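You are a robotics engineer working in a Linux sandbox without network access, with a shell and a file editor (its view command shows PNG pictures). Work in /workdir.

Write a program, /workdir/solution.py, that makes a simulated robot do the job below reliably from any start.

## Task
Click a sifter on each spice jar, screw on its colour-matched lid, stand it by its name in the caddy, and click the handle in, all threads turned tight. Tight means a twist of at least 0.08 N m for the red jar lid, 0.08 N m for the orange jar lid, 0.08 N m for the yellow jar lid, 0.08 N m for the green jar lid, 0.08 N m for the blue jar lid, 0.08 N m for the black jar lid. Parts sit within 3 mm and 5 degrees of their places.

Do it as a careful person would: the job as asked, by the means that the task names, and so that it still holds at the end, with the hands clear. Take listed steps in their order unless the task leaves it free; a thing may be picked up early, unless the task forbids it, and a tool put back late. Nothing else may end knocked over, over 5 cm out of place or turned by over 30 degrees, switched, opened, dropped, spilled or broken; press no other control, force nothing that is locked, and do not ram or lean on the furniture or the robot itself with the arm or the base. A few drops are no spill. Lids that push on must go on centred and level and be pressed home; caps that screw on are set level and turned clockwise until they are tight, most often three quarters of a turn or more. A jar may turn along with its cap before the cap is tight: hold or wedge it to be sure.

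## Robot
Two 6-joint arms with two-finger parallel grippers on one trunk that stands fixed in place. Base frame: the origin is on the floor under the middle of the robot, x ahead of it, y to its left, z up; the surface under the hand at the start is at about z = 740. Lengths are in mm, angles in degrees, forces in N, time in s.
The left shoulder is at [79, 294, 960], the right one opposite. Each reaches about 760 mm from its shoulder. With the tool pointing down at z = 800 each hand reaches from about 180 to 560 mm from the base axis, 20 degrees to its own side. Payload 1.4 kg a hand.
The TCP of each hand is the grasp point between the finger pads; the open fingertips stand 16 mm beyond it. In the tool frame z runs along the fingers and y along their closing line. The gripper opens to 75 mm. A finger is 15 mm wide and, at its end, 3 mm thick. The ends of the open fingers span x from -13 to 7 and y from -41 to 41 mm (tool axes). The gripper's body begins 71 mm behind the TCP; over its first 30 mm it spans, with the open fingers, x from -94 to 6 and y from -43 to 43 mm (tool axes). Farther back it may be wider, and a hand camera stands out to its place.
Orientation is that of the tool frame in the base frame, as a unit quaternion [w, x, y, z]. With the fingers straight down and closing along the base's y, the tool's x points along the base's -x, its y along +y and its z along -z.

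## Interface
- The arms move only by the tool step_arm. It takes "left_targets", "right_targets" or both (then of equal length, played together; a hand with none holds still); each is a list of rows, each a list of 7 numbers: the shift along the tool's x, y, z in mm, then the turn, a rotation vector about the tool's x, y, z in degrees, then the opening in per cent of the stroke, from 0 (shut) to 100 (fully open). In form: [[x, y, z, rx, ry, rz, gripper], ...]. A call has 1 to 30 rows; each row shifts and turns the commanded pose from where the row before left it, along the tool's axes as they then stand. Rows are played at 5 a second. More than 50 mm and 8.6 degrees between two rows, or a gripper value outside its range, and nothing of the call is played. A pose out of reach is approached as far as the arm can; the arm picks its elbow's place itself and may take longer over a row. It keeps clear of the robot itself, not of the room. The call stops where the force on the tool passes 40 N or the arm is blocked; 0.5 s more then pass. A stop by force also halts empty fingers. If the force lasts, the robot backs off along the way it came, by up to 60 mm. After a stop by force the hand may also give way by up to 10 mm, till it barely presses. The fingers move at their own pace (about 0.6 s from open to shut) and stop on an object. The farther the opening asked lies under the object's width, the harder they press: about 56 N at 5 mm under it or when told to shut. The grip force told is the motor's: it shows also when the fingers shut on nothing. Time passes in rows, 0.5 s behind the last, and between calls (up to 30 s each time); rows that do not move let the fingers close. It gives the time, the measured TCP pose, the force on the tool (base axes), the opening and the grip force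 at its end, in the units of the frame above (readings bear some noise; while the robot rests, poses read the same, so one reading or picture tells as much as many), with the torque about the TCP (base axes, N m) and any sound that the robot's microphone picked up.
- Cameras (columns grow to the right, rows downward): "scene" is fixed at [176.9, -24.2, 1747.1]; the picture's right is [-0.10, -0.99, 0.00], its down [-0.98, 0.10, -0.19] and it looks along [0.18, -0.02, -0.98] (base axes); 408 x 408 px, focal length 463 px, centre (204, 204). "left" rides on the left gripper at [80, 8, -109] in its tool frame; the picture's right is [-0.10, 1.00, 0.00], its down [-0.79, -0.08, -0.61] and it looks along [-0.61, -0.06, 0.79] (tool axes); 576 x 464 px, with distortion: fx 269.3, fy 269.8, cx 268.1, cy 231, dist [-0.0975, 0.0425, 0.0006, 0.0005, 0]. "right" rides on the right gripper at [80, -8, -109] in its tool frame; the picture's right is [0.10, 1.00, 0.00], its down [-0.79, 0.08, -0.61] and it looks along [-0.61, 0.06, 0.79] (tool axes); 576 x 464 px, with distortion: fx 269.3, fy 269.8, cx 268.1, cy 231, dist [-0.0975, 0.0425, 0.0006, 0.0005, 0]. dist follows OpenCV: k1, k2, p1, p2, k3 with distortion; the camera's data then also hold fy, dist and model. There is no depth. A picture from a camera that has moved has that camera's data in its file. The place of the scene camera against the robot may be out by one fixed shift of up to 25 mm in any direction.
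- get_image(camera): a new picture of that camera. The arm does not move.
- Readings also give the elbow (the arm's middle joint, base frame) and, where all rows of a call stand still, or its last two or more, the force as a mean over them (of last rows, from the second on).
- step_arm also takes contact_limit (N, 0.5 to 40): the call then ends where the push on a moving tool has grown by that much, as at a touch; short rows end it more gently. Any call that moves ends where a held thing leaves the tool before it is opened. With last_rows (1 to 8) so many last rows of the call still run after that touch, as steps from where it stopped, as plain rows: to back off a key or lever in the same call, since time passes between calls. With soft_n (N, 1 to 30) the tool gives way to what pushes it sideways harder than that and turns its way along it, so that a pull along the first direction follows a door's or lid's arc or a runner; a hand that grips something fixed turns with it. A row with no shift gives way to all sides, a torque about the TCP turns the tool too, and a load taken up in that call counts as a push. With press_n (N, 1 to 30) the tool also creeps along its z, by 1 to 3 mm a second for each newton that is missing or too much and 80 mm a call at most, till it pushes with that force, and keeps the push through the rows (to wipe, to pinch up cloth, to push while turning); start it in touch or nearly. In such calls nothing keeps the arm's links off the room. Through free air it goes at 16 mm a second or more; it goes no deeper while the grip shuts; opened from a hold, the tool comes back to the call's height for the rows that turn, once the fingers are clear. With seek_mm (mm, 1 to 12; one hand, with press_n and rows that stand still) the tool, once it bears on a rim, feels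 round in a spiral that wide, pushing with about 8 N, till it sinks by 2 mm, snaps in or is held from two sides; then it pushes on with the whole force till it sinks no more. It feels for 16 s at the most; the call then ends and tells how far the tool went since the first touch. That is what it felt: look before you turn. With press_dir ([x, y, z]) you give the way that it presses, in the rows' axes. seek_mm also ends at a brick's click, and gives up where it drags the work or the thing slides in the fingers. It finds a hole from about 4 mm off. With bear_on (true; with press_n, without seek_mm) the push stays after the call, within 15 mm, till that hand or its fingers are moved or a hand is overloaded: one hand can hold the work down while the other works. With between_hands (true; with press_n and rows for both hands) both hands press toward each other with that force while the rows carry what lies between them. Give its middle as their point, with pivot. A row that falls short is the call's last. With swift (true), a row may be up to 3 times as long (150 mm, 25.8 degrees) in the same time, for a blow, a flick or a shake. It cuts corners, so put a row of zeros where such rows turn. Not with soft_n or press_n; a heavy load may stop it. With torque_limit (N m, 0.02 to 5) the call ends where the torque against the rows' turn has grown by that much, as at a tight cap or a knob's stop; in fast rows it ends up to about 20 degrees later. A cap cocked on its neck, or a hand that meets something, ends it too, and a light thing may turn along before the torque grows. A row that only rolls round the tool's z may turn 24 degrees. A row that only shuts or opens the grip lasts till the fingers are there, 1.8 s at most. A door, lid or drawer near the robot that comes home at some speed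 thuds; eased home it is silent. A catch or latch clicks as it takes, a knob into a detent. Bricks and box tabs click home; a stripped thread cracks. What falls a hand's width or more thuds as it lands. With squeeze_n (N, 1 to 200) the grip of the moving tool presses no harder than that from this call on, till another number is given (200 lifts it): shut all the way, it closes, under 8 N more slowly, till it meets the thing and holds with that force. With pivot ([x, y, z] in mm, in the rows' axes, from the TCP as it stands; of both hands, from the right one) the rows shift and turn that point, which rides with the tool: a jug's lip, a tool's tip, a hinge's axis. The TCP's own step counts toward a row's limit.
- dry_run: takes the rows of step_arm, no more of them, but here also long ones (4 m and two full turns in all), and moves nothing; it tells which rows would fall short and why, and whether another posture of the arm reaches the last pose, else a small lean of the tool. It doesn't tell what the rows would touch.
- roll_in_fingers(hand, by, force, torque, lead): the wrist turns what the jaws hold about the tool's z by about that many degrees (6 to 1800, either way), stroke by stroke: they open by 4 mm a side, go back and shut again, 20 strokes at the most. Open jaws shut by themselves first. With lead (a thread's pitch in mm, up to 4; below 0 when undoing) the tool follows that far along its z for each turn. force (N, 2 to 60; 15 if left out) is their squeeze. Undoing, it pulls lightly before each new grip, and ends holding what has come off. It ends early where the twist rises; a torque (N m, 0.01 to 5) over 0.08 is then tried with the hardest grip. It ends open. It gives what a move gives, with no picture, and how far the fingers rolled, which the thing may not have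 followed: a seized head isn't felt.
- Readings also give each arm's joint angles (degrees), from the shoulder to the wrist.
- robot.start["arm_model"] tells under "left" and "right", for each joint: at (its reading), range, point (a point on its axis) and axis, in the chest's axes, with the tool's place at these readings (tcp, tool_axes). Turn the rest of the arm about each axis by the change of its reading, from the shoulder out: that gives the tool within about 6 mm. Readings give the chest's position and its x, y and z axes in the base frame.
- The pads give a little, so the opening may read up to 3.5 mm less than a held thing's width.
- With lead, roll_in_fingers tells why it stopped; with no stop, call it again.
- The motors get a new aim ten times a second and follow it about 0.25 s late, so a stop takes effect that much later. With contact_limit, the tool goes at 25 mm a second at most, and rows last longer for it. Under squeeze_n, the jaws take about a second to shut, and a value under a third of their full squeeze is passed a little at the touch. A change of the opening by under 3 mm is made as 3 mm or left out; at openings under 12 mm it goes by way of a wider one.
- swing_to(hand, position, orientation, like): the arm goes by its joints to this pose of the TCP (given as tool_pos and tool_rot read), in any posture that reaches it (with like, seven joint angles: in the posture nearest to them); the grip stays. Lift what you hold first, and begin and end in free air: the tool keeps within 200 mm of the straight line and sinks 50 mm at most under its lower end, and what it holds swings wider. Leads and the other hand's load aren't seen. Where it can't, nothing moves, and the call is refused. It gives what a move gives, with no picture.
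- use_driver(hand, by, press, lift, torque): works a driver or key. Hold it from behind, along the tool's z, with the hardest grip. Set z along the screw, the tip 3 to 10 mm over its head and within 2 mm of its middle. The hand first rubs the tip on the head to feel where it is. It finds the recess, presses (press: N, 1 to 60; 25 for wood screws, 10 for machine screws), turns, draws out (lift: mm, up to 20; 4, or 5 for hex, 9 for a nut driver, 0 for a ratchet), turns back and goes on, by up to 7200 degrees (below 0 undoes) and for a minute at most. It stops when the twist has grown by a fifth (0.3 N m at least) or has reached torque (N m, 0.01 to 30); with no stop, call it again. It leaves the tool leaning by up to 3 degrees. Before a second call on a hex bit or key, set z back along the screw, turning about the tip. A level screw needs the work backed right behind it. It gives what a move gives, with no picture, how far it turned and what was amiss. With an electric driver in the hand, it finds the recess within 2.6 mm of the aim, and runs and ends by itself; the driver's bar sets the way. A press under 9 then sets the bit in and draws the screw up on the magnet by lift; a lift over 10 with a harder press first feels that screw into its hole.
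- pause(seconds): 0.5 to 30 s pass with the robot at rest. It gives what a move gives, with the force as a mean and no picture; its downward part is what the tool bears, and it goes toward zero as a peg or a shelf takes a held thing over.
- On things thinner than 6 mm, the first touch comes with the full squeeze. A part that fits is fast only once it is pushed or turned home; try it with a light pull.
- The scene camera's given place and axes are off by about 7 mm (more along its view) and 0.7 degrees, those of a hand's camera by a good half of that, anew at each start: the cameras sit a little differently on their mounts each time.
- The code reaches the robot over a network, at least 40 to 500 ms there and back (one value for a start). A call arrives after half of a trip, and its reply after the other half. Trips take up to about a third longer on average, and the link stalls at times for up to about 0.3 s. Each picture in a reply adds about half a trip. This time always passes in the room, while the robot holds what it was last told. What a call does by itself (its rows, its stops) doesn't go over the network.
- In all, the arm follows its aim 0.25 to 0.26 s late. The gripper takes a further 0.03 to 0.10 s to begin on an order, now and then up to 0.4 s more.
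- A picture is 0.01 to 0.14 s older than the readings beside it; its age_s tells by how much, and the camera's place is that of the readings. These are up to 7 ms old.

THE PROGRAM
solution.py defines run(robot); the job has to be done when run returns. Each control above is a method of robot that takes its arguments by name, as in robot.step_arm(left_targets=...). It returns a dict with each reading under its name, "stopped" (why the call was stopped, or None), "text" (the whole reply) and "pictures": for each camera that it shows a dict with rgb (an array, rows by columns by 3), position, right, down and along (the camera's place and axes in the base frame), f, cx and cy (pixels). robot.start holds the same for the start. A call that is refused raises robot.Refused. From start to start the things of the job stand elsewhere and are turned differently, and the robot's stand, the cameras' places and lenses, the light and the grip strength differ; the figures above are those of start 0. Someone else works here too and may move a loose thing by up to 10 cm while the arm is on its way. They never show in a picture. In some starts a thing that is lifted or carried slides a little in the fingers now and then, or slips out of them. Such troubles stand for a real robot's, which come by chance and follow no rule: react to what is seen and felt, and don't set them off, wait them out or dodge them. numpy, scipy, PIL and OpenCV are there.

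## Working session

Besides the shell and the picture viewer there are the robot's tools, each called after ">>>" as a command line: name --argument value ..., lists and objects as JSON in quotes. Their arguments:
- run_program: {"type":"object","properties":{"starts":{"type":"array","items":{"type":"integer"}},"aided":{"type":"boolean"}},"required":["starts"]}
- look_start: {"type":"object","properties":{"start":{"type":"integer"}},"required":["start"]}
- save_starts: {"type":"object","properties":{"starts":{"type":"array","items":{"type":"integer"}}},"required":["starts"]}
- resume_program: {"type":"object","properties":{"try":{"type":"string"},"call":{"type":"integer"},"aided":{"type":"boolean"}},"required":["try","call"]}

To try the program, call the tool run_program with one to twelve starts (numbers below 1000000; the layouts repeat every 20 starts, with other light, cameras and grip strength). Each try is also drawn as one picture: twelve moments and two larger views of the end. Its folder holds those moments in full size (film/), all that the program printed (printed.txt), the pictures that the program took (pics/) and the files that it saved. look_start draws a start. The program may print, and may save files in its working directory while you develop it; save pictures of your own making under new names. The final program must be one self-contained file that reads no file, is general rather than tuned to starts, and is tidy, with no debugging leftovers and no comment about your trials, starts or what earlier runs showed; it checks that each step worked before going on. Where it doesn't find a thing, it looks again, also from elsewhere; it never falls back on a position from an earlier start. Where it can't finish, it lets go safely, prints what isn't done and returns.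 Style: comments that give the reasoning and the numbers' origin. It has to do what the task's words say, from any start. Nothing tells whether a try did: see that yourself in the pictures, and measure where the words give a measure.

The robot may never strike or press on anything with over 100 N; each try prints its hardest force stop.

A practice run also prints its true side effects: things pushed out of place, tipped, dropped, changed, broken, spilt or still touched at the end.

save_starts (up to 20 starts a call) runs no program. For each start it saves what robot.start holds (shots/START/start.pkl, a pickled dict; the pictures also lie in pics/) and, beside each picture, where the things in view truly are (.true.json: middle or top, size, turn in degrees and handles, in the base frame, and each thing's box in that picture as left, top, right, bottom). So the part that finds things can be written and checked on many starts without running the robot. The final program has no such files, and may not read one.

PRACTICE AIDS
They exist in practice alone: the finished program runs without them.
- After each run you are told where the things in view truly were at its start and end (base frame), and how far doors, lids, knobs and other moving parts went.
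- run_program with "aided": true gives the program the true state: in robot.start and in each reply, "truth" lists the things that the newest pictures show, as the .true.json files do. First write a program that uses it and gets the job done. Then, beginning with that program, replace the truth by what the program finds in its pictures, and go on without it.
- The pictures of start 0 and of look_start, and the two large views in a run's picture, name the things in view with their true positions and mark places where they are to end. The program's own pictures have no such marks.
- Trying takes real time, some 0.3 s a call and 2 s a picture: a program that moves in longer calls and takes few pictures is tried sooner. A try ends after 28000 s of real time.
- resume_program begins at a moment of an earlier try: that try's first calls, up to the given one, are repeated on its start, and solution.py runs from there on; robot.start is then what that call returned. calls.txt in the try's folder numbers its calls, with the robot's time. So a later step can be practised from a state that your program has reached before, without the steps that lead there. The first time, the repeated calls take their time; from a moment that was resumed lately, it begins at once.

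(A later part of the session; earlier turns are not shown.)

```bash
cd /workdir && wc -l src/*.py
```

```text
   220 src/a_geom.py
   170 src/b_belief.py
   299 src/c_arm.py
   385 src/d_measure.py
   145 src/e_find.py
   327 src/f_room.py
   308 src/g_plan.py
   606 src/h_job.py
  2460 total
```

```bash
cd /workdir && cat src/d_measure.py
```

```text
# --------------------------------------------------------------------------
# The things' shapes, as measured in close pictures (mm, from the underside)
# --------------------------------------------------------------------------

SIFTER_R, SIFTER_H = 19.0, 9.0
LID_R, LID_H = 23.0, 22.0
JAR_H, SIFTED_H, CAPPED_H = 80.0, 81.3, 84.0    # a jar: bare, with its sifter, with its lid tight
SIFTER_RESTS, LID_RESTS = 73.0, 67.0    # their undersides when laid on a jar, before the click or turn
THREAD_PITCH = 4.0                      # so a lid comes down on its seat after 450 degrees
FALLEN_SIZE = np.array([84.0, 46.0, 46.0])
FALLEN = frame([-40, 0, 22.5], [0, 90, 0])      # a fallen jar's foot and axis, from the table under its middle
CADDY_SIZE = np.array([204.0, 160.0, 30.0])
WELL_R, WELL_FLOOR = 23.3, 8.0
# Where each spice's name stands in the caddy; a name's label has the colour of its jar's label and lid.
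WELLS = {"green": (-66, 36), "blue": (0, 36), "black": (66, 36),            # thyme, garlic, pepper
         "red": (-66, -36), "orange": (0, -36), "yellow": (66, -36)}        # paprika, cayenne, curry
LABEL_Y, LABEL_SIZE = 69.3, np.array([52.0, 15.0])
STAND_SIZE, STAND_FLOOR = np.array([96.0, 52.0, 22.0]), 4.0
GRIP_Z, GRIP_R, GRIP_LENGTH, LEG_X, LEG_R = 135.5, 8.9, 42.0, 33.0, 3.9     # the handle
HANDLE_RESTS, HANDLE_FLOOR = 9.0, 7.0   # its legs' ends in the caddy, before and after the click

# A finger's two edges as its hand's camera sees them: tool x, y beyond the pad, z.
FINGER_SLANT = np.array([[5.4, 0, 16.1], [-5.3, 0, 15.4], [-17.5, 0.3, 3.7], [-30.5, 1.0, -11.4],
                         [-46.5, 2.4, -27.0]])
FINGER_BACK = np.array([[5.2, 3.3, 14.1], [5.3, 5.3, 2.8], [5.1, 7.8, -10.8], [4.9, 17.1, -32.5],
                        [5.9, 24.3, -52.5]])

DARKER, EITHER, BRIGHTER = -1, 0, 1     # the inside of an outline against its outside


def arc(radius, z, count, middle=0.0, half=np.pi, centre=(0, 0), inside=EITHER):
    """Part of a level circle: points, the way out of the outline, and its contrast."""
    angles = middle + half * ((np.arange(count) + 0.5) * 2 / count - 1)
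    out = np.c_[np.cos(angles), np.sin(angles), np.zeros(count)]
    return out * radius + [*centre, z], out, np.cross(UP, out), inside


def segment(start, end, out, count, inside=EITHER):
    start, end = np.asarray(start, float), np.asarray(end, float)
    share = (np.arange(count)[:, None] + 0.5) / count
    way = (end - start) / np.linalg.norm(end - start)
    return start + share * (end - start), np.tile(out, (count, 1)), np.tile(way, (count, 1)), inside


def flanks(eye, start, end, radius, count):
    """The two sides of a rod, as seen from eye."""
    start, end = np.asarray(start, float), np.asarray(end, float)
    axis = (end - start) / np.linalg.norm(end - start)
    sight = eye - start - axis * ((eye - start) @ axis)
    distance = np.linalg.norm(sight)
    if distance < 1.5 * radius:
        return []
    sight, near = sight / distance, radius / distance
    outs = [near * sight + side * np.sqrt(1 - near ** 2) * np.cross(axis, sight) for side in (-1, 1)]
    sides = [segment(start + radius * out, end + radius * out, out, count) for out in outs]
    return [(*(np.vstack([a, b]) for a, b in zip(sides[0][:3], sides[1][:3])), EITHER)]


def rectangle(size, z, centre=(0, 0), count=5):
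    corners = np.array([[1, 1], [-1, 1], [-1, -1], [1, -1], [1, 1]]) * size[:2] / 2 + centre
    sides = [segment([*(0.9 * a + 0.1 * b), z], [*(0.1 * a + 0.9 * b), z], out, count)
             for a, b, out in zip(corners, corners[1:], ([0, 1, 0], [-1, 0, 0], [0, -1, 0], [1, 0, 0]))]
    return (*(np.vstack([side[i] for side in sides]) for i in range(3)), EITHER)


def facing(eye):
    """The middle and the half width (radians) of the side that a jar or lid turns toward eye."""
    return np.arctan2(eye[1], eye[0]), np.arccos(min(1.0, LID_R / max(np.hypot(*eye[:2]), 1.0)))


def sifter_outlines(z):
    return [arc(18.8, z, 32), arc(1.7, z, 8)]


def lid_outlines(z, eye):
    toward, near = facing(eye)
    found = flanks(eye, [0, 0, z - LID_H + 2], [0, 0, z - 2], 22.8, 4)
    if near > 0.6:
        found += [arc(22.6, z - LID_H, 14, toward, 0.8 * near)]
    if eye[2] > z:
        return found + [arc(22.6, z - 0.2, 28, toward + np.pi, np.pi - near)]
    return found + [arc(22.6, z - 0.2, 14, toward, 0.8 * near)]


def jar_outlines(jar, eye):
    toward, near = facing(eye)
    found = flanks(eye, [0, 0, 29], [0, 0, 52], 22.4, 7)      # along the label
    if near > 1.0:
        # The spice ends sharply against the glass, but garlic is too pale: its label serves.
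        for z in (28.5, 52.5) if jar.colour == "blue" else (5.2, 56.0):
            found += [arc(22.4, z, 14, toward, 0.7 * near)]
    if jar.top == "lid":
        return found + lid_outlines(lid_height(jar.turned) + LID_H, eye)
    if eye[2] < JAR_H + np.hypot(*eye[:2]) / 4:     # seen from the side, its mouth doesn't show
        return found + flanks(eye, [0, 0, 8], [0, 0, 26], 22.0, 5)
    return found + (sifter_outlines(SIFTED_H) if jar.top else [arc(14.35, JAR_H, 32, inside=DARKER)])


def outlines(thing, eye):
    """The edges that a thing shows toward eye (given in its own frame)."""
    if thing.fallen:
        return [(carry(FALLEN, points), out @ FALLEN[:3, :3].T, way @ FALLEN[:3, :3].T, inside)
                for points, out, way, inside in jar_outlines(thing, carry(inverse(FALLEN), eye))]
    if thing.kind == "fingers":
        found = []
        for side, (edge, out) in itertools.product((-1, 1), ((FINGER_SLANT, -1), (FINGER_BACK, 1))):
            edge = (edge + [0, thing.holder.width / 2, 0]) * [1, side, 1]
            pieces = [segment(a, b, [0, side * out, 0], 5) for a, b in zip(edge, edge[1:])]
            found.append((*(np.vstack([piece[i] for piece in pieces]) for i in range(3)), DARKER))
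        return found
    if thing.kind == "sifter":
        return sifter_outlines(SIFTER_H)
    if thing.kind == "lid":
        return lid_outlines(LID_H, eye)
    if thing.kind == "jar":
        return jar_outlines(thing, eye)
    if thing.kind == "caddy":
        z = CADDY_SIZE[2]
        found = [rectangle(CADDY_SIZE, z, count=10)]
        for x, y in WELLS.values():
            found += [arc(WELL_R, z, 20, centre=(x, y), inside=DARKER),
                      rectangle(LABEL_SIZE, z, (x, np.sign(y) * LABEL_Y), 3)]
        return found + [arc(4.5, z, 8, centre=(x, 0), inside=DARKER) for x in (-LEG_X, LEG_X)]
    if thing.kind == "stand":
        return [rectangle(STAND_SIZE, STAND_SIZE[2], count=8)]
    found = flanks(eye, [-17, 0, GRIP_Z], [17, 0, GRIP_Z], GRIP_R, 8)
    for x in (-LEG_X, LEG_X):
        found += flanks(eye, [x, 0, 4], [x, 0, GRIP_Z - 24], LEG_R, 20)
        found += [arc(LEG_R, 2.5, 4, np.arctan2(-eye[1], x - eye[0]), 0.6, (x, 0))]     # its rounded end
    return found


def lid_height(turned):
    return max(CAPPED_H - LID_H, LID_RESTS - THREAD_PITCH * turned / 360)


def height_of(thing):
    if thing.fallen:
        return FALLEN_SIZE[2]
    if thing.kind == "jar":
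        return {None: JAR_H, "sifter": SIFTED_H, "lid": lid_height(thing.turned) + LID_H}[thing.top]
    return {"sifter": SIFTER_H, "lid": LID_H, "caddy": CADDY_SIZE[2], "stand": STAND_SIZE[2],
            "handle": GRIP_Z + GRIP_R}[thing.kind]


def behind_drum(eye, points, radius, height):
    """Which points an upright cylinder on the origin hides from eye."""
    sight = eye - points
    a = (sight[:, :2] ** 2).sum(1) + 1e-9
    b = (sight[:, :2] * points[:, :2]).sum(1)
    span = np.sqrt(np.maximum(b * b - a * ((points[:, :2] ** 2).sum(1) - radius ** 2), 0))
    ends = np.sort((np.array([[0], [height]]) - points[:, 2]) / (sight[:, 2] + 1e-9), 0)
    return np.maximum((-b - span) / a, ends[0]).clip(0) < np.minimum((-b + span) / a, ends[1]).clip(None, 1)


def behind_box(eye, points, size):
    with np.errstate(divide="ignore", invalid="ignore"):
        low = (size * [-0.5, -0.5, 0] - points) / (eye - points)
        high = (size * [0.5, 0.5, 1] - points) / (eye - points)
    return np.maximum(np.minimum(low, high).max(1), 0) < np.minimum(np.maximum(low, high).min(1), 1)


def hides(thing, eye, points):
    back = inverse(thing.pose())
    eye, points = carry(back, eye), carry(back, points)
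    if thing.kind in ("caddy", "stand"):
        return behind_box(eye, points, CADDY_SIZE if thing.kind == "caddy" else STAND_SIZE)
    if thing.kind == "handle":      # slimmer by 0.3 mm, so that it doesn't hide its own outline
        end = np.array([-GRIP_LENGTH / 2, 0, GRIP_Z])
        hidden = behind_drum((eye - end)[::-1], (points - end)[:, ::-1], GRIP_R - 0.3, GRIP_LENGTH)
        for foot in np.array([[-LEG_X, 0, 0], [LEG_X, 0, 0]]) + UP * 4:
            hidden |= behind_drum(eye - foot, points - foot, LEG_R - 0.3, GRIP_Z - 4)
        return hidden
    if thing.fallen:
        return behind_box(eye, points, FALLEN_SIZE)
    return behind_drum(eye, points, SIFTER_R + 1 if thing.kind == "sifter" else LID_R + 1, height_of(thing))


def hide_hand(view, arm):
    pose = arm.pose()
    tip = np.vstack([FINGER_SLANT[:4], FINGER_BACK[:3], [[5.4, 3, 16.1]]])
    root = np.vstack([FINGER_SLANT[3:], FINGER_BACK[2:], [[-75, 6, -50], [6, 6, -62], [6, 28, -62]]])
    for side, part in itertools.product((-1, 1), (tip, root)):
        view.hide(carry(pose, (part + [0, arm.width / 2, 0]) * [1, side, 1]), 3)
    view.hide(carry(pose, list(itertools.product((-94, 8), (-66, 66), (-60, -130)))), 3)


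# --------------------------------------------------------------------------
# Measuring: fit the outlines to a picture's edges and update the belief
# --------------------------------------------------------------------------

def enough(thing):
    """The share of its outline that has to lie on edges for a thing to count as seen. In a wrong place it is
    a quarter at most; the handle's bright legs mirror what is round them, so half of theirs may not show."""
    return 0.35 if thing.kind == "handle" else 0.5


class Trace:
    """The visible outline points of one thing in one view."""

    def __init__(self, view, thing, others):
        self.thing = thing
        pose = thing.pose()
        parts = outlines(thing, carry(inverse(pose), view.eye))
        local, out, way = (np.vstack([part[i] for part in parts]) for i in range(3))
        part = np.concatenate([np.full(len(p[0]), i) for i, p in enumerate(parts)])
        inside = np.concatenate([np.full(len(p[0]), p[3]) for p in parts])
        points = carry(pose, local)
        pixels = view.project(points)
        tangent = view.project(carry(pose, local + 0.1 * way)) - pixels
        normal = tangent[:, ::-1] * [1, -1] / (np.linalg.norm(tangent, axis=1, keepdims=True) + 1e-9)
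        normal *= np.sign(((view.project(carry(pose, local + 0.1 * out)) - pixels) * normal).sum(1))[:, None]
        keep = view.shows(pixels) & view.faces(points)
        for other in others:
            if (other is not thing or thing.kind == "handle") and keep.any():
                keep &= ~hides(other, view.eye, points)
        self.share = keep.mean()
        self.local, self.normal, self.part, self.inside = local[keep], normal[keep], part[keep], inside[keep]

    def __len__(self):
        return len(self.local)

    def thinned(self, step):
        self.local, self.normal, self.part, self.inside = (
            values[::step] for values in (self.local, self.normal, self.part, self.inside))
        return self

    def points(self):
        return carry(self.thing.pose(), self.local)

    def contrast(self, view, pixels, step, image=None):
        """Colour step across the outline, were it at these pixels (any leading axes)."""
        change = view.sample(pixels - step * self.normal, image) - view.sample(pixels + step * self.normal, image)
        return np.linalg.norm(change, axis=-1) * (change.sum(-1) * self.inside >= 0)

    def edges(self, view, reach):
        """Offsets along the normals to the best edge within reach pixels, and which are sound."""
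        pixels = view.project(self.points())
        offsets = np.arange(-reach - 0.5, reach + 0.6, 0.5)
        profile = self.contrast(view, pixels + offsets[:, None, None] * self.normal, 0.5)
        peaks = (profile[1:-1] >= profile[2:]) & (profile[1:-1] > profile[:-2])
        merit = peaks * profile[1:-1] * np.exp(-0.5 * (offsets[1:-1, None] / reach) ** 2)
        best, each = merit.argmax(0) + 1, np.arange(len(self))
        low, top, high = (profile[best + i, each] for i in (-1, 0, 1))
        offset = offsets[best] + 0.25 * (low - high) / np.minimum(low - 2 * top + high, -1e-6)
        # Grain and wood figure stay under some 8 grey levels a pixel.
        return offset, (merit.max(0) > 0) & (top > 9)


class Survey:
    """Fits things to one view. camera_of gives the camera's pose from the belief's values;
    things are all that may stand in the way."""

    def __init__(self, belief, view, camera_of, camera_index, things):
        self.belief, self.view, self.things = belief, view, things
        self.camera_of, self.camera_index = camera_of, camera_index
        self.support = {}       # thing: share of its visible outline that lies on an edge
        self.visible = {}       # thing: share of its outline that is in sight
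        self.outcome = None     # the belief's mean and covariance after the fit
        self.blurred = {}

    def traces(self, things):
        self.view.pose = self.camera_of(self.belief.mean)
        traces = [Trace(self.view, thing, self.things) for thing in things]
        return [trace for trace in traces if len(trace) >= 12]

    def pixel_slopes(self, trace, camera_slopes):
        """How the trace's pixels move with each of the belief's values: points x 2 x values."""
        points, thing = trace.points(), trace.thing
        pixels = self.view.project(points)
        push = np.stack([self.view.project(points + 0.01 * axis) - pixels for axis in np.eye(3)], -1) / 0.01

        def by_twist(centre):
            return np.concatenate([push, np.radians(np.cross((points - centre)[:, None], push))], -1)

        return (by_twist(thing.at) @ self.belief.slopes(thing.pose, thing.depends_on)
                - by_twist(self.view.eye) @ camera_slopes)

    def merits(self, trace, shifts, blur):
        """How well the outline lies on edges after each of these shifts (pixels) of its points."""
        if blur not in self.blurred:
            self.blurred[blur] = cv2.GaussianBlur(self.view.smooth, (0, 0), 0.5 * blur)
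        pixels = self.view.project(trace.points()) + shifts
        contrast = trace.contrast(self.view, pixels, 0.7 * blur, self.blurred[blur]) * self.view.shows(pixels)
        return np.sqrt(np.minimum(contrast, 70)).sum(1)

    def search(self, things):
        """Try the three ways in which the belief leaves these outlines most freedom, on a grid
        over three deviations, and go to where they fit the picture best."""
        traces = [trace.thinned(3 if len(things) > 2 else 1) for trace in self.traces(things)]
        if not traces:
            return
        camera_slopes = self.belief.slopes(self.camera_of, self.camera_index)
        slopes = [self.pixel_slopes(trace, camera_slopes) for trace in traces]
        flat = np.vstack([s.reshape(-1, s.shape[-1]) for s in slopes])
        gain = self.belief.cov @ flat.T
        power, ways = np.linalg.eigh(flat @ gain)
        power, ways = np.maximum(power[::-1][:3], 1e-9), ways[:, ::-1][:, :3]
        spread = np.sqrt(2 * power / len(flat))         # pixels, root mean square
        pitch = max(1.0, (spread.prod() / 25) ** (1 / 3), spread[0] / 10)
        axes = [np.arange(-np.ceil(3 * s / pitch), np.ceil(3 * s / pitch) + 1) * pitch / s
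                if s > 0.4 * pitch else [0.0] for s in spread]
        grid = np.array([g for g in itertools.product(*axes) if np.linalg.norm(g) < 3.6])
        changes = gain @ ways / np.sqrt(power)
        merit = sum(self.merits(trace, np.einsum("pav,gv->gpa", slope @ changes, grid), pitch)
                    for trace, slope in zip(traces, slopes))
        self.belief.mean = self.belief.mean + changes @ grid[np.argmax(merit * (1 - 0.005 * (grid ** 2).sum(1)))]

    def align(self, things, prior, most):
        """Slide each outline by itself to its best fit, by so many pixels at most, and move the
        belief to where most of them agree."""
        cov, rows, shifts = self.belief.cov, [], []
        camera_slopes = self.belief.slopes(self.camera_of, self.camera_index)
        for trace in self.traces(things):
            slope = self.pixel_slopes(trace, camera_slopes).mean(0)
            reach = int(min(most, 3 * np.sqrt(np.trace(slope @ cov @ slope.T)) + 1))
            grid = np.array(list(itertools.product(range(-reach, reach + 1), repeat=2)), float)
            merit = self.merits(trace, grid[:, None], 1.5) * (1 - 0.05 * (grid ** 2).sum(1) / reach ** 2)
            rows.append(slope)
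            shifts.append(grid[merit.argmax()] + slope @ (self.belief.mean - prior))
        if rows:
            rows, shifts = np.vstack(rows), np.concatenate(shifts)
            noise = np.full(len(shifts), 2.0)
            for _ in range(5):
                change = cov @ rows.T @ np.linalg.solve(rows @ cov @ rows.T + np.diag(noise), shifts)
                noise = 0.5 + np.repeat(((shifts - rows @ change) ** 2).reshape(-1, 2).sum(1), 2)
            self.belief.mean = prior + change

    def refine(self, things, prior, reach):
        """One Gauss-Newton step; returns the information that the edges give."""
        count = len(prior)
        information, pull = np.zeros((count, count)), np.zeros(count)
        traces = self.traces(things)
        camera_slopes = self.belief.slopes(self.camera_of, self.camera_index)
        for trace in traces:
            offset, sound = trace.edges(self.view, reach)
            self.support[trace.thing] = np.mean(sound & (np.abs(offset) < 0.9))
            self.visible[trace.thing] = trace.share
            if (self.support[trace.thing] if reach <= 2 else sound.mean()) < 0.8 * enough(trace.thing):
                continue
            slopes = np.einsum("pav,pa->pv", self.pixel_slopes(trace, camera_slopes), trace.normal)
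            # Edges are good to 0.3 px each; glare swells or shrinks a whole outline by
            # about as much, and shading shifts it by half of that.
            noise = np.diag(0.3 ** 2 * (1 + (offset / (0.3 * reach)) ** 2) ** 2 + 1e6 * ~sound)
            noise += (trace.part[:, None] == trace.part) * (0.3 ** 2 + 0.15 ** 2 * trace.normal @ trace.normal.T)
            weighted = np.linalg.solve(noise, slopes).T
            information += weighted @ slopes
            pull += weighted @ (offset * sound + slopes @ (self.belief.mean - prior))
        cov = self.belief.cov
        self.belief.mean = prior + np.linalg.solve(np.eye(count) + cov @ information, cov @ pull)
        return information

    def run(self, subjects=None):
        belief = self.belief
        prior, prior_cov = belief.mean.copy(), belief.cov
        things = [trace.thing for trace in self.traces(subjects or self.things)]
        for in_hand in (False, True):
            self.search([thing for thing in things if isinstance(thing.holder, Arm) == in_hand])
        for most in (12, 5):
            self.align(things, prior, most)
        for reach in (4, 3, 2, 2):
            information = self.refine(things, prior, reach)
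        cov = np.linalg.solve(np.eye(len(prior)) + prior_cov @ information, prior_cov)
        self.outcome = belief.mean, (cov + cov.T) / 2
        return self.adopt()

    def adopt(self):
        self.belief.mean, self.belief.cov = (values.copy() for values in self.outcome)
        self.view.pose = self.camera_of(self.belief.mean)
        return self

    def agreement(self):
        """How well the picture shows what stands in the room, on the whole."""
        shares = [share for thing, share in self.support.items()
                  if self.visible[thing] > 0.4 and not isinstance(thing.holder, Arm)]
        return np.median(shares) if shares else 1.0

    def sees(self, thing):
        """What sits in a thing hides much of it, but vouches for it."""
        return any(share >= enough(seen) for seen, share in self.support.items() if thing in (seen, seen.holder))

    def misses(self, thing):
        return self.visible.get(thing, 0) > 0.5 and self.support[thing] < 0.8 * enough(thing) and not self.sees(thing)
```

```bash
cd /workdir && cat src/f_room.py
```

```text
# --------------------------------------------------------------------------
# The room: what stands where, and what the hand would touch
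# --------------------------------------------------------------------------

LOOSE_IN_STAND = np.array([0.5, 0.5, 0.5, 2.0, 0.3, 0.7])       # the handle may lean by some degrees in it
PROPS = (0, 15, 30, -15)        # tilts of a fallen jar: flat, or with an end on the card, the caddy or a lid


def footprint(thing):
    """Half length, half width and corner radius of the space that a thing takes on the table."""
    if thing.fallen:
        return (*FALLEN_SIZE[:2] / 2, 0)
    return {"sifter": (0, 0, SIFTER_R), "lid": (0, 0, LID_R), "jar": (0, 0, LID_R),
            "caddy": (*CADDY_SIZE[:2] / 2, 0), "stand": (*STAND_SIZE[:2] / 2, 0),
            "handle": (LEG_X - 3, 0, GRIP_R)}[thing.kind]


def gap_to(thing, points):
    """Level distance from points to a thing's footprint."""
    pose, (length, width, radius) = thing.pose(), footprint(thing)
    local = (np.asarray(points)[..., :2] - pose[:2, 3]) @ rot([0, 0, bearing(pose[:3, 0])])[:2, :2]
    return np.linalg.norm(np.maximum(np.abs(local) - [length, width], 0), axis=-1) - radius


def propped(pose, tilt, eye):
    """The pose of a fallen jar that is seen from eye where a flat one would be at pose, but whose
    mouth (or, below zero, foot) is lifted by something under it."""
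    radius, angle = FALLEN[2, 3], np.radians(abs(tilt))
    middle = carry(pose, UP * radius)
    rise = JAR_H / 2 * np.sin(angle) + radius * (np.cos(angle) - 1)
    middle = middle + (eye - middle) * rise / (eye[2] - middle[2])
    return frame(middle, pose[:3, :3] @ rot([0, -tilt, 0])) @ frame(-UP * radius)


def hand_points(width):
    """Points on the hand's hull in the tool frame: fingers, rails, motor, camera and wrist."""
    points = []
    for z, front, thick in ((16, -5, 3), (10, -11, 4.2), (4, -17.5, 5.3), (-3, -24, 6.5), (-11, -30.5, 8),
                            (-20, -40, 12), (-30, -50, 16.5), (-41, -68, 21), (-53, -90, 24.5)):
        points += itertools.product(np.linspace(front, 5.5, 2 - int(front / 14)),
                                    (-width / 2 - thick, width / 2 + thick), [z])
    points += itertools.product(np.linspace(-94, 8, 5), np.linspace(-62, 62, 6), (-60, -90))
    points += itertools.product((74, 102), (-22, 0, 22), (-104, -132))
    points += itertools.product((25, 50), (-12, 12), [-108])
    for z in (-125, -165, -200):
        points += list(arc(36, z, 8, centre=(-44, 0))[0])
    return np.array(points, float)


def hull_of(arm):
    """Points on the hand and round the ends of what it holds, in the tool frame."""
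    points, held = hand_points(max(arm.width, arm.opening * STROKE / 100)), arm.held
    if held is None:
        return points
    if held.kind == "handle":
        load = np.array([[x, 0, z] for x in (-LEG_X, LEG_X) for z in (0, 40)], float)
    else:
        load = np.vstack([arc(footprint(held)[2], z, 10)[0] for z in (0, height_of(held))] + [np.zeros(3)])
    return np.vstack([points, carry(held.local(), load)])


class Obstacles:
    """Things as upright blocks with rounded corners, with the table, the robot's plate and its arms' feet."""

    def __init__(self, things, robot_shift):
        blocks = [(*t.at[:2], bearing(t.pose()[:3, 0]), *footprint(t), t.at[2] + height_of(t)) for t in things]
        blocks += [(robot_shift, 0, 0, PLATE_EDGE, 434, 0, PLATE_TOP)]
        blocks += [(robot_shift + 60, 300 * side, 0, 0, 0, 66, 1010) for side in SIDE.values()]
        self.x, self.y, yaw, self.length, self.width, self.radius, self.top = np.array(blocks).T[:, :, None]
        self.cos, self.sin = np.cos(np.radians(yaw)), np.sin(np.radians(yaw))

    def distances(self, points):
        x, y = points[:, 0] - self.x, points[:, 1] - self.y
        aside = np.hypot(np.maximum(np.abs(self.cos * x + self.sin * y) - self.length, 0),
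                         np.maximum(np.abs(self.cos * y - self.sin * x) - self.width, 0)) - self.radius
        above = points[:, 2] - self.top
        return np.where((aside > 0) & (above > 0), np.hypot(aside, above), np.maximum(aside, above)).min(0)

    def clearance(self, pose, hull):
        """mm to spare, beyond what the hand may stray: 2 mm at the TCP and 3 degrees about it."""
        points, lever = carry(pose, hull), np.linalg.norm(hull, axis=1)
        off_table = (points[:, 2] - TABLE - 4)[np.hypot(hull[:, 0], hull[:, 2] - 8) > 22]     # the pads may skim it
        return min((self.distances(points) - 2 - 0.05 * lever).min(), off_table.min())


class Room:
    def __init__(self, robot):
        self.robot = robot
        belief = self.belief = Belief()
        self.arms = [Arm(robot, hand, belief) for hand in SIDE]
        self.arms[0].other, self.arms[1].other = self.arms[::-1]
        self.scene_pose = given_pose(robot.start["pictures"]["scene"])
        self.scene_error = belief.add([12, 12, 20, 0.6, 0.6, 0.6])
        self.caddy, self.stand, self.handle = (Thing(belief, kind) for kind in ("caddy", "stand", "handle"))
        self.jars = [Thing(belief, "jar", colour) for colour in WELLS]
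        self.lids = [Thing(belief, "lid", colour) for colour in WELLS]
        self.sifters = [Thing(belief, "sifter") for _ in WELLS]
        self.handle.put(frame(UP * STAND_FLOOR), LOOSE_IN_STAND, self.stand)
        self.all_lids = list(self.lids)     # self.lids and self.sifters hold those not yet on a jar
        self.attempt = None     # what a hand is about to do
        self.failed = []        # the attempts in which something went wrong
        self.doubts = []        # what was done, but didn't pass its check
        self.missed = set()     # things not seen where they were believed to be
        self.vacancies = []     # (thing, place), for each time that a hand's camera hasn't seen it there
        self.bare = np.zeros(GRID.shape[:2], bool)      # table that is known to be table

    @property
    def things(self):
        return [self.caddy, self.stand, self.handle, *self.jars, *self.lids, *self.sifters]

    @property
    def known(self):
        return [t for t in self.things if t.rough is not None and getattr(t.holder, "rough", 0) is not None]

    def lid_of(self, jar):
        return next(lid for lid in self.all_lids if lid.colour == jar.colour)

    def well(self, jar, height=WELL_FLOOR):
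        return carry(self.caddy.pose(), [*WELLS[jar.colour], height])

    def caddy_is_filled(self):
        return all(jar in self.known and jar.holder is self.caddy for jar in self.jars)

    def obstacles(self, *but):
        return Obstacles([t for t in self.known if t not in but and not isinstance(t.holder, Arm)],
                         max(self.belief.mean[arm.foot[0]] for arm in self.arms))

    def scene_camera(self, values):
        return nudged(self.scene_pose, values[self.scene_error])

    def view_of(self, arm):
        picture = self.robot.get_image(camera=arm.hand)["pictures"][arm.hand]
        arm.note_picture(picture)
        view = View(picture, arm.camera())
        if arm.finger_sightings < 2 and not arm.held:
            self.sight_fingers(arm, view)
        hide_hand(view, arm)
        return view

    def fit(self, arm, view, may_stray):
        """Fit a hand camera's picture. Where that goes badly, allow for a hand that is a degree off in its
        joints, or for a load that has slid by some mm; but that is believed only if it fits clearly better."""
        belief, mean, cov = self.belief, self.belief.mean, self.belief.cov

        def allowing(stray, slide):
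            belief.mean, belief.cov = mean.copy(), cov.copy()
            belief.loosen(arm.play, stray * PLAY)
            if arm.held:
                arm.allow_slide(slide)
            return Survey(belief, view, arm.camera, np.r_[arm.index, arm.mount], self.known).run()

        best, stray = allowing(0, 0.4), 0
        if may_stray:
            other = allowing(10, 0.4)
            if other.agreement() > best.agreement() + 0.15:
                best, stray = other, 10
        for slide in (3, 8) if arm.held else ():
            if best.support.get(arm.held, 0) < 0.85:
                other = allowing(stray, slide)
                if other.support.get(arm.held, 0) > best.support.get(arm.held, 0) + 0.15:
                    best = other
        return best.adopt()

    def look(self, arm):
        view = self.view_of(arm)
        before = self.belief.mean.copy(), self.belief.cov.copy()
        survey = self.fit(arm, view, may_stray=False)
        if survey.agreement() < 0.5:        # the arm may still have been swaying
            self.belief.mean, self.belief.cov = before
            arm.send([], rest=3)
            survey = self.fit(arm, self.view_of(arm), may_stray=True)
        self.vacancies = [(thing, place) for thing, place in self.vacancies if not survey.sees(thing)]
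        self.study(survey)
        self.vacancies += [(thing, thing.at) for thing in self.missed if survey.misses(thing)]
        chart = Chart(survey.view)
        for thing in self.jars + self.lids if chart.table is not None else ():
            if thing.holder is None and not thing.fallen and thing in survey.things and survey.sees(thing):
                thing.votes[chart.colour_of(thing, survey.things)] += 1
        return survey

    def ruled_out(self, survey, thing):
        """From far above, other things can pass for a part; two close looks overrule that."""
        return (survey.camera_index is self.scene_error
                and sum(other is thing and apart(thing.at, place) < 15 for other, place in self.vacancies) >= 2)

    def sort_colours(self):
        """From above, paprika and cayenne look much alike: go by what the close pictures have shown."""
        for group in [jar for jar in self.jars if jar.top != "lid"], self.lids:
            def merit(colours):
                return sum(t.votes[colour] + (t.colour == colour) / 2 for t, colour in zip(group, colours))

            for thing, colour in zip(group, max(itertools.permutations([t.colour for t in group]), key=merit)):
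                thing.colour = colour

    def sight_fingers(self, arm, view):
        """The fingers show how the camera sits on the hand, if what is behind them is bright."""
        before = self.belief.mean.copy(), self.belief.cov.copy()
        survey = Survey(self.belief, view, arm.camera, np.r_[arm.index, arm.mount], [arm.fingers]).run()
        if survey.support.get(arm.fingers, 0) >= 0.85:
            arm.finger_sightings += 1
        else:
            self.belief.mean, self.belief.cov = before
        view.pose = arm.camera()

    def look_from_above(self):
        picture = self.robot.get_image(camera="scene")["pictures"]["scene"]
        view = View(picture, self.scene_camera(self.belief.mean))
        survey = Survey(self.belief, view, self.scene_camera, self.scene_error, self.known).run()
        survey.support.update({thing: 0.0 for thing in survey.support if self.ruled_out(survey, thing)})
        return self.study(survey)

    def map_table(self, view):
        """Where a thing may be set down: among the parts, or on wood 45 mm from all else."""
        points = np.c_[GRID.reshape(-1, 2), np.full(GRID.size // 2, TABLE)]
        wood = ndimage.uniform_filter(Chart(view).likeness("table", 0.0), 3) > 0.35
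        taken = np.any([hides(t, view.eye, points) for t in self.known], 0).reshape(wood.shape)
        among = np.zeros(wood.shape, np.uint8)
        cells = np.array([(t.at[:2] - GRID[0, 0])[::-1] / CELL for t in self.known], np.int32)
        cv2.fillConvexPoly(among, cv2.convexHull(cells), 1)
        inner = ndimage.distance_transform_edt(wood | ndimage.binary_dilation(taken | (among > 0), iterations=3))
        regions = ndimage.label((inner * CELL > 45) | (among > 0))[0]
        self.bare = regions == regions[among > 0][0]

    def study(self, survey):
        """After the fit of what is known, look for what is unknown or no longer in its place."""
        free = [t for t in self.known if t.holder is None and t is not self.handle]
        for thing in free:
            if survey.visible.get(thing, 0) > 0.25 and not survey.sees(thing):
                self.confirm(survey, thing, thing.pose(), thing.fallen, 0.6)      # it may only have been nudged
        if self.handle.holder in (self.stand, self.caddy) and 0 < survey.support.get(self.handle, 0) < 0.6:
            self.find_lean(survey)
        self.missed = {t for t in self.known
                       if not survey.sees(t) and (t in self.missed or t in free and survey.misses(t))}
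        wanted = [t for t in self.things if t is not self.handle and (t.rough is None or t in self.missed)]
        if wanted:
            self.find(survey, wanted)
            survey.things = self.known
        return survey

    def find_lean(self, survey):
        """The handle may have tipped the other way in its holes, by up to 5 degrees: search for it by itself."""
        belief, handle = self.belief, self.handle
        before = belief.mean.copy(), belief.cov.copy()
        belief.loosen(handle.index, 1.5 * LOOSE_IN_STAND)
        check = Survey(belief, survey.view, survey.camera_of, survey.camera_index, self.known).run([handle])
        if check.support.get(handle, 0) > survey.support[handle] + 0.1:
            survey.support[handle] = check.support[handle]
        else:
            belief.mean, belief.cov = before
            survey.view.pose = survey.camera_of(belief.mean)

    def postures(self, thing):
        """How a thing may be found (height over the table, fallen or not), and where: once the work has
        begun, a jar that was dropped may lie on its side or stand on the caddy."""
        found = {(0.0, False): True}
        if thing.fast and self.caddy in self.known:
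            in_well = np.min([distances(GRID, self.well(jar)) for jar in self.jars], 0) < 7
            on_top = (gap_to(self.caddy, GRID) <= 0) & ~in_well
            found = {(0.0, False): gap_to(self.caddy, GRID) > 15,
                     (WELL_FLOOR, False): in_well, (CADDY_SIZE[2], False): on_top}
        if thing.kind == "jar" and self.bare.any():
            found[0.0, True] = found[0.0, False]
        return found

    def find(self, survey, wanted):
        chart = Chart(survey.view)
        if chart.table is None:
            return
        filled = [jar.colour for jar in self.jars if jar.holder is self.caddy]
        scores = {}
        for thing in wanted:
            for posture, where in self.postures(thing).items():
                score, turn = chart.scores(thing, *posture, filled)
                scores[thing, posture] = score * where, turn
        for _ in range(len(wanted) + 8):
            placed = [t for t in self.known if t not in wanted and t.holder is None]
            free = np.min([gap_to(t, GRID) for t in placed] + [np.full(GRID.shape[:2], 99)], 0)
            options = []
            for (thing, (floor, fallen)), (score, turn) in scores.items():
                # A thing is moved by 10 cm at most, and like things are laid out together.
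                near = [thing] if thing.rough is not None else [t for t in placed if t.kind == thing.kind]
                stray = np.min([gap_to(t, GRID) for t in near], 0) if near else 0
                merit = score - np.maximum(stray - 130, 0) / 1500
                merit *= (floor > 0) | (free > sum(footprint(thing)[1:]) - 8)
                cell = np.unravel_index(merit.argmax(), merit.shape)
                if thing in wanted and merit[cell] > 0.4:
                    # The caddy goes first, as parts of it look like the stand, and the black lid last.
                    rank = {"caddy": 1, "black lid": -1}.get(str(thing), 0) - 0.1 * fallen
                    options.append((rank + merit[cell], thing, floor, fallen, cell, turn[cell]))
            if not options:
                return
            _, thing, floor, fallen, cell, yaw = max(options, key=lambda option: option[0])
            # The caddy's colours can't be mistaken; wood on wood and glass have faint edges.
            least = 0.68 if fallen else {"caddy": 0.3, "stand": 0.5, "jar": 0.58}.get(thing.kind, 0.66)
            pose = frame([*GRID[cell], TABLE + floor], [0, 0, yaw])
            poses = [propped(pose, tilt, survey.view.eye) for tilt in PROPS] if fallen else [pose]
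            if any(self.confirm(survey, thing, pose, fallen, least) for pose in poses):
                wanted.remove(thing)
                thing.votes.clear()
            else:
                scores[thing, (floor, fallen)][0][distances(GRID, GRID[cell]) < 20] = 0

    def confirm(self, survey, thing, pose, fallen, least):
        """Accept that a thing stands at about this pose if at least this share of its outline fits there."""
        belief, camera = self.belief, survey.view.pose
        before = thing.rough, thing.holder, thing.fallen, belief.mean.copy(), belief.cov.copy()
        thing.put(pose, Thing.ON_TABLE * (5 if fallen else 3), fallen=fallen)
        if fallen and lean_of(pose) > 3:        # it rests on its lower end, at a tilt that is still to be fitted
            thing.may_turn(pose[:3, 1], carry(pose, [-JAR_H / 2 * np.sign(pose[2, 0]), 0, 0]), 6)
        check = Survey(belief, survey.view, lambda values: camera, [], self.known).run([thing])
        if check.support.get(thing, 0) < least or self.ruled_out(survey, thing):
            thing.rough, thing.holder, thing.fallen, belief.mean, belief.cov = before
            return False
        survey.support[thing], survey.visible[thing] = check.support[thing], check.visible[thing]
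        self.missed.discard(thing)
        top = thing.at + UP * height_of(thing)

        def placed_by(values):
            error = survey.camera_of(values) @ inverse(camera)
            eye, way = carry(error, camera[:3, 3]), error[:3, :3] @ (top - camera[:3, 3])
            return frame(eye + way * (top[2] - eye[2]) / way[2], [0, 0, rotvec(error[:3, :3])[2]])

        belief.loosen(thing.index, Thing.ON_TABLE * 1.5)
        belief.tie(thing.index, belief.slopes(placed_by, survey.camera_index))
        return True
```

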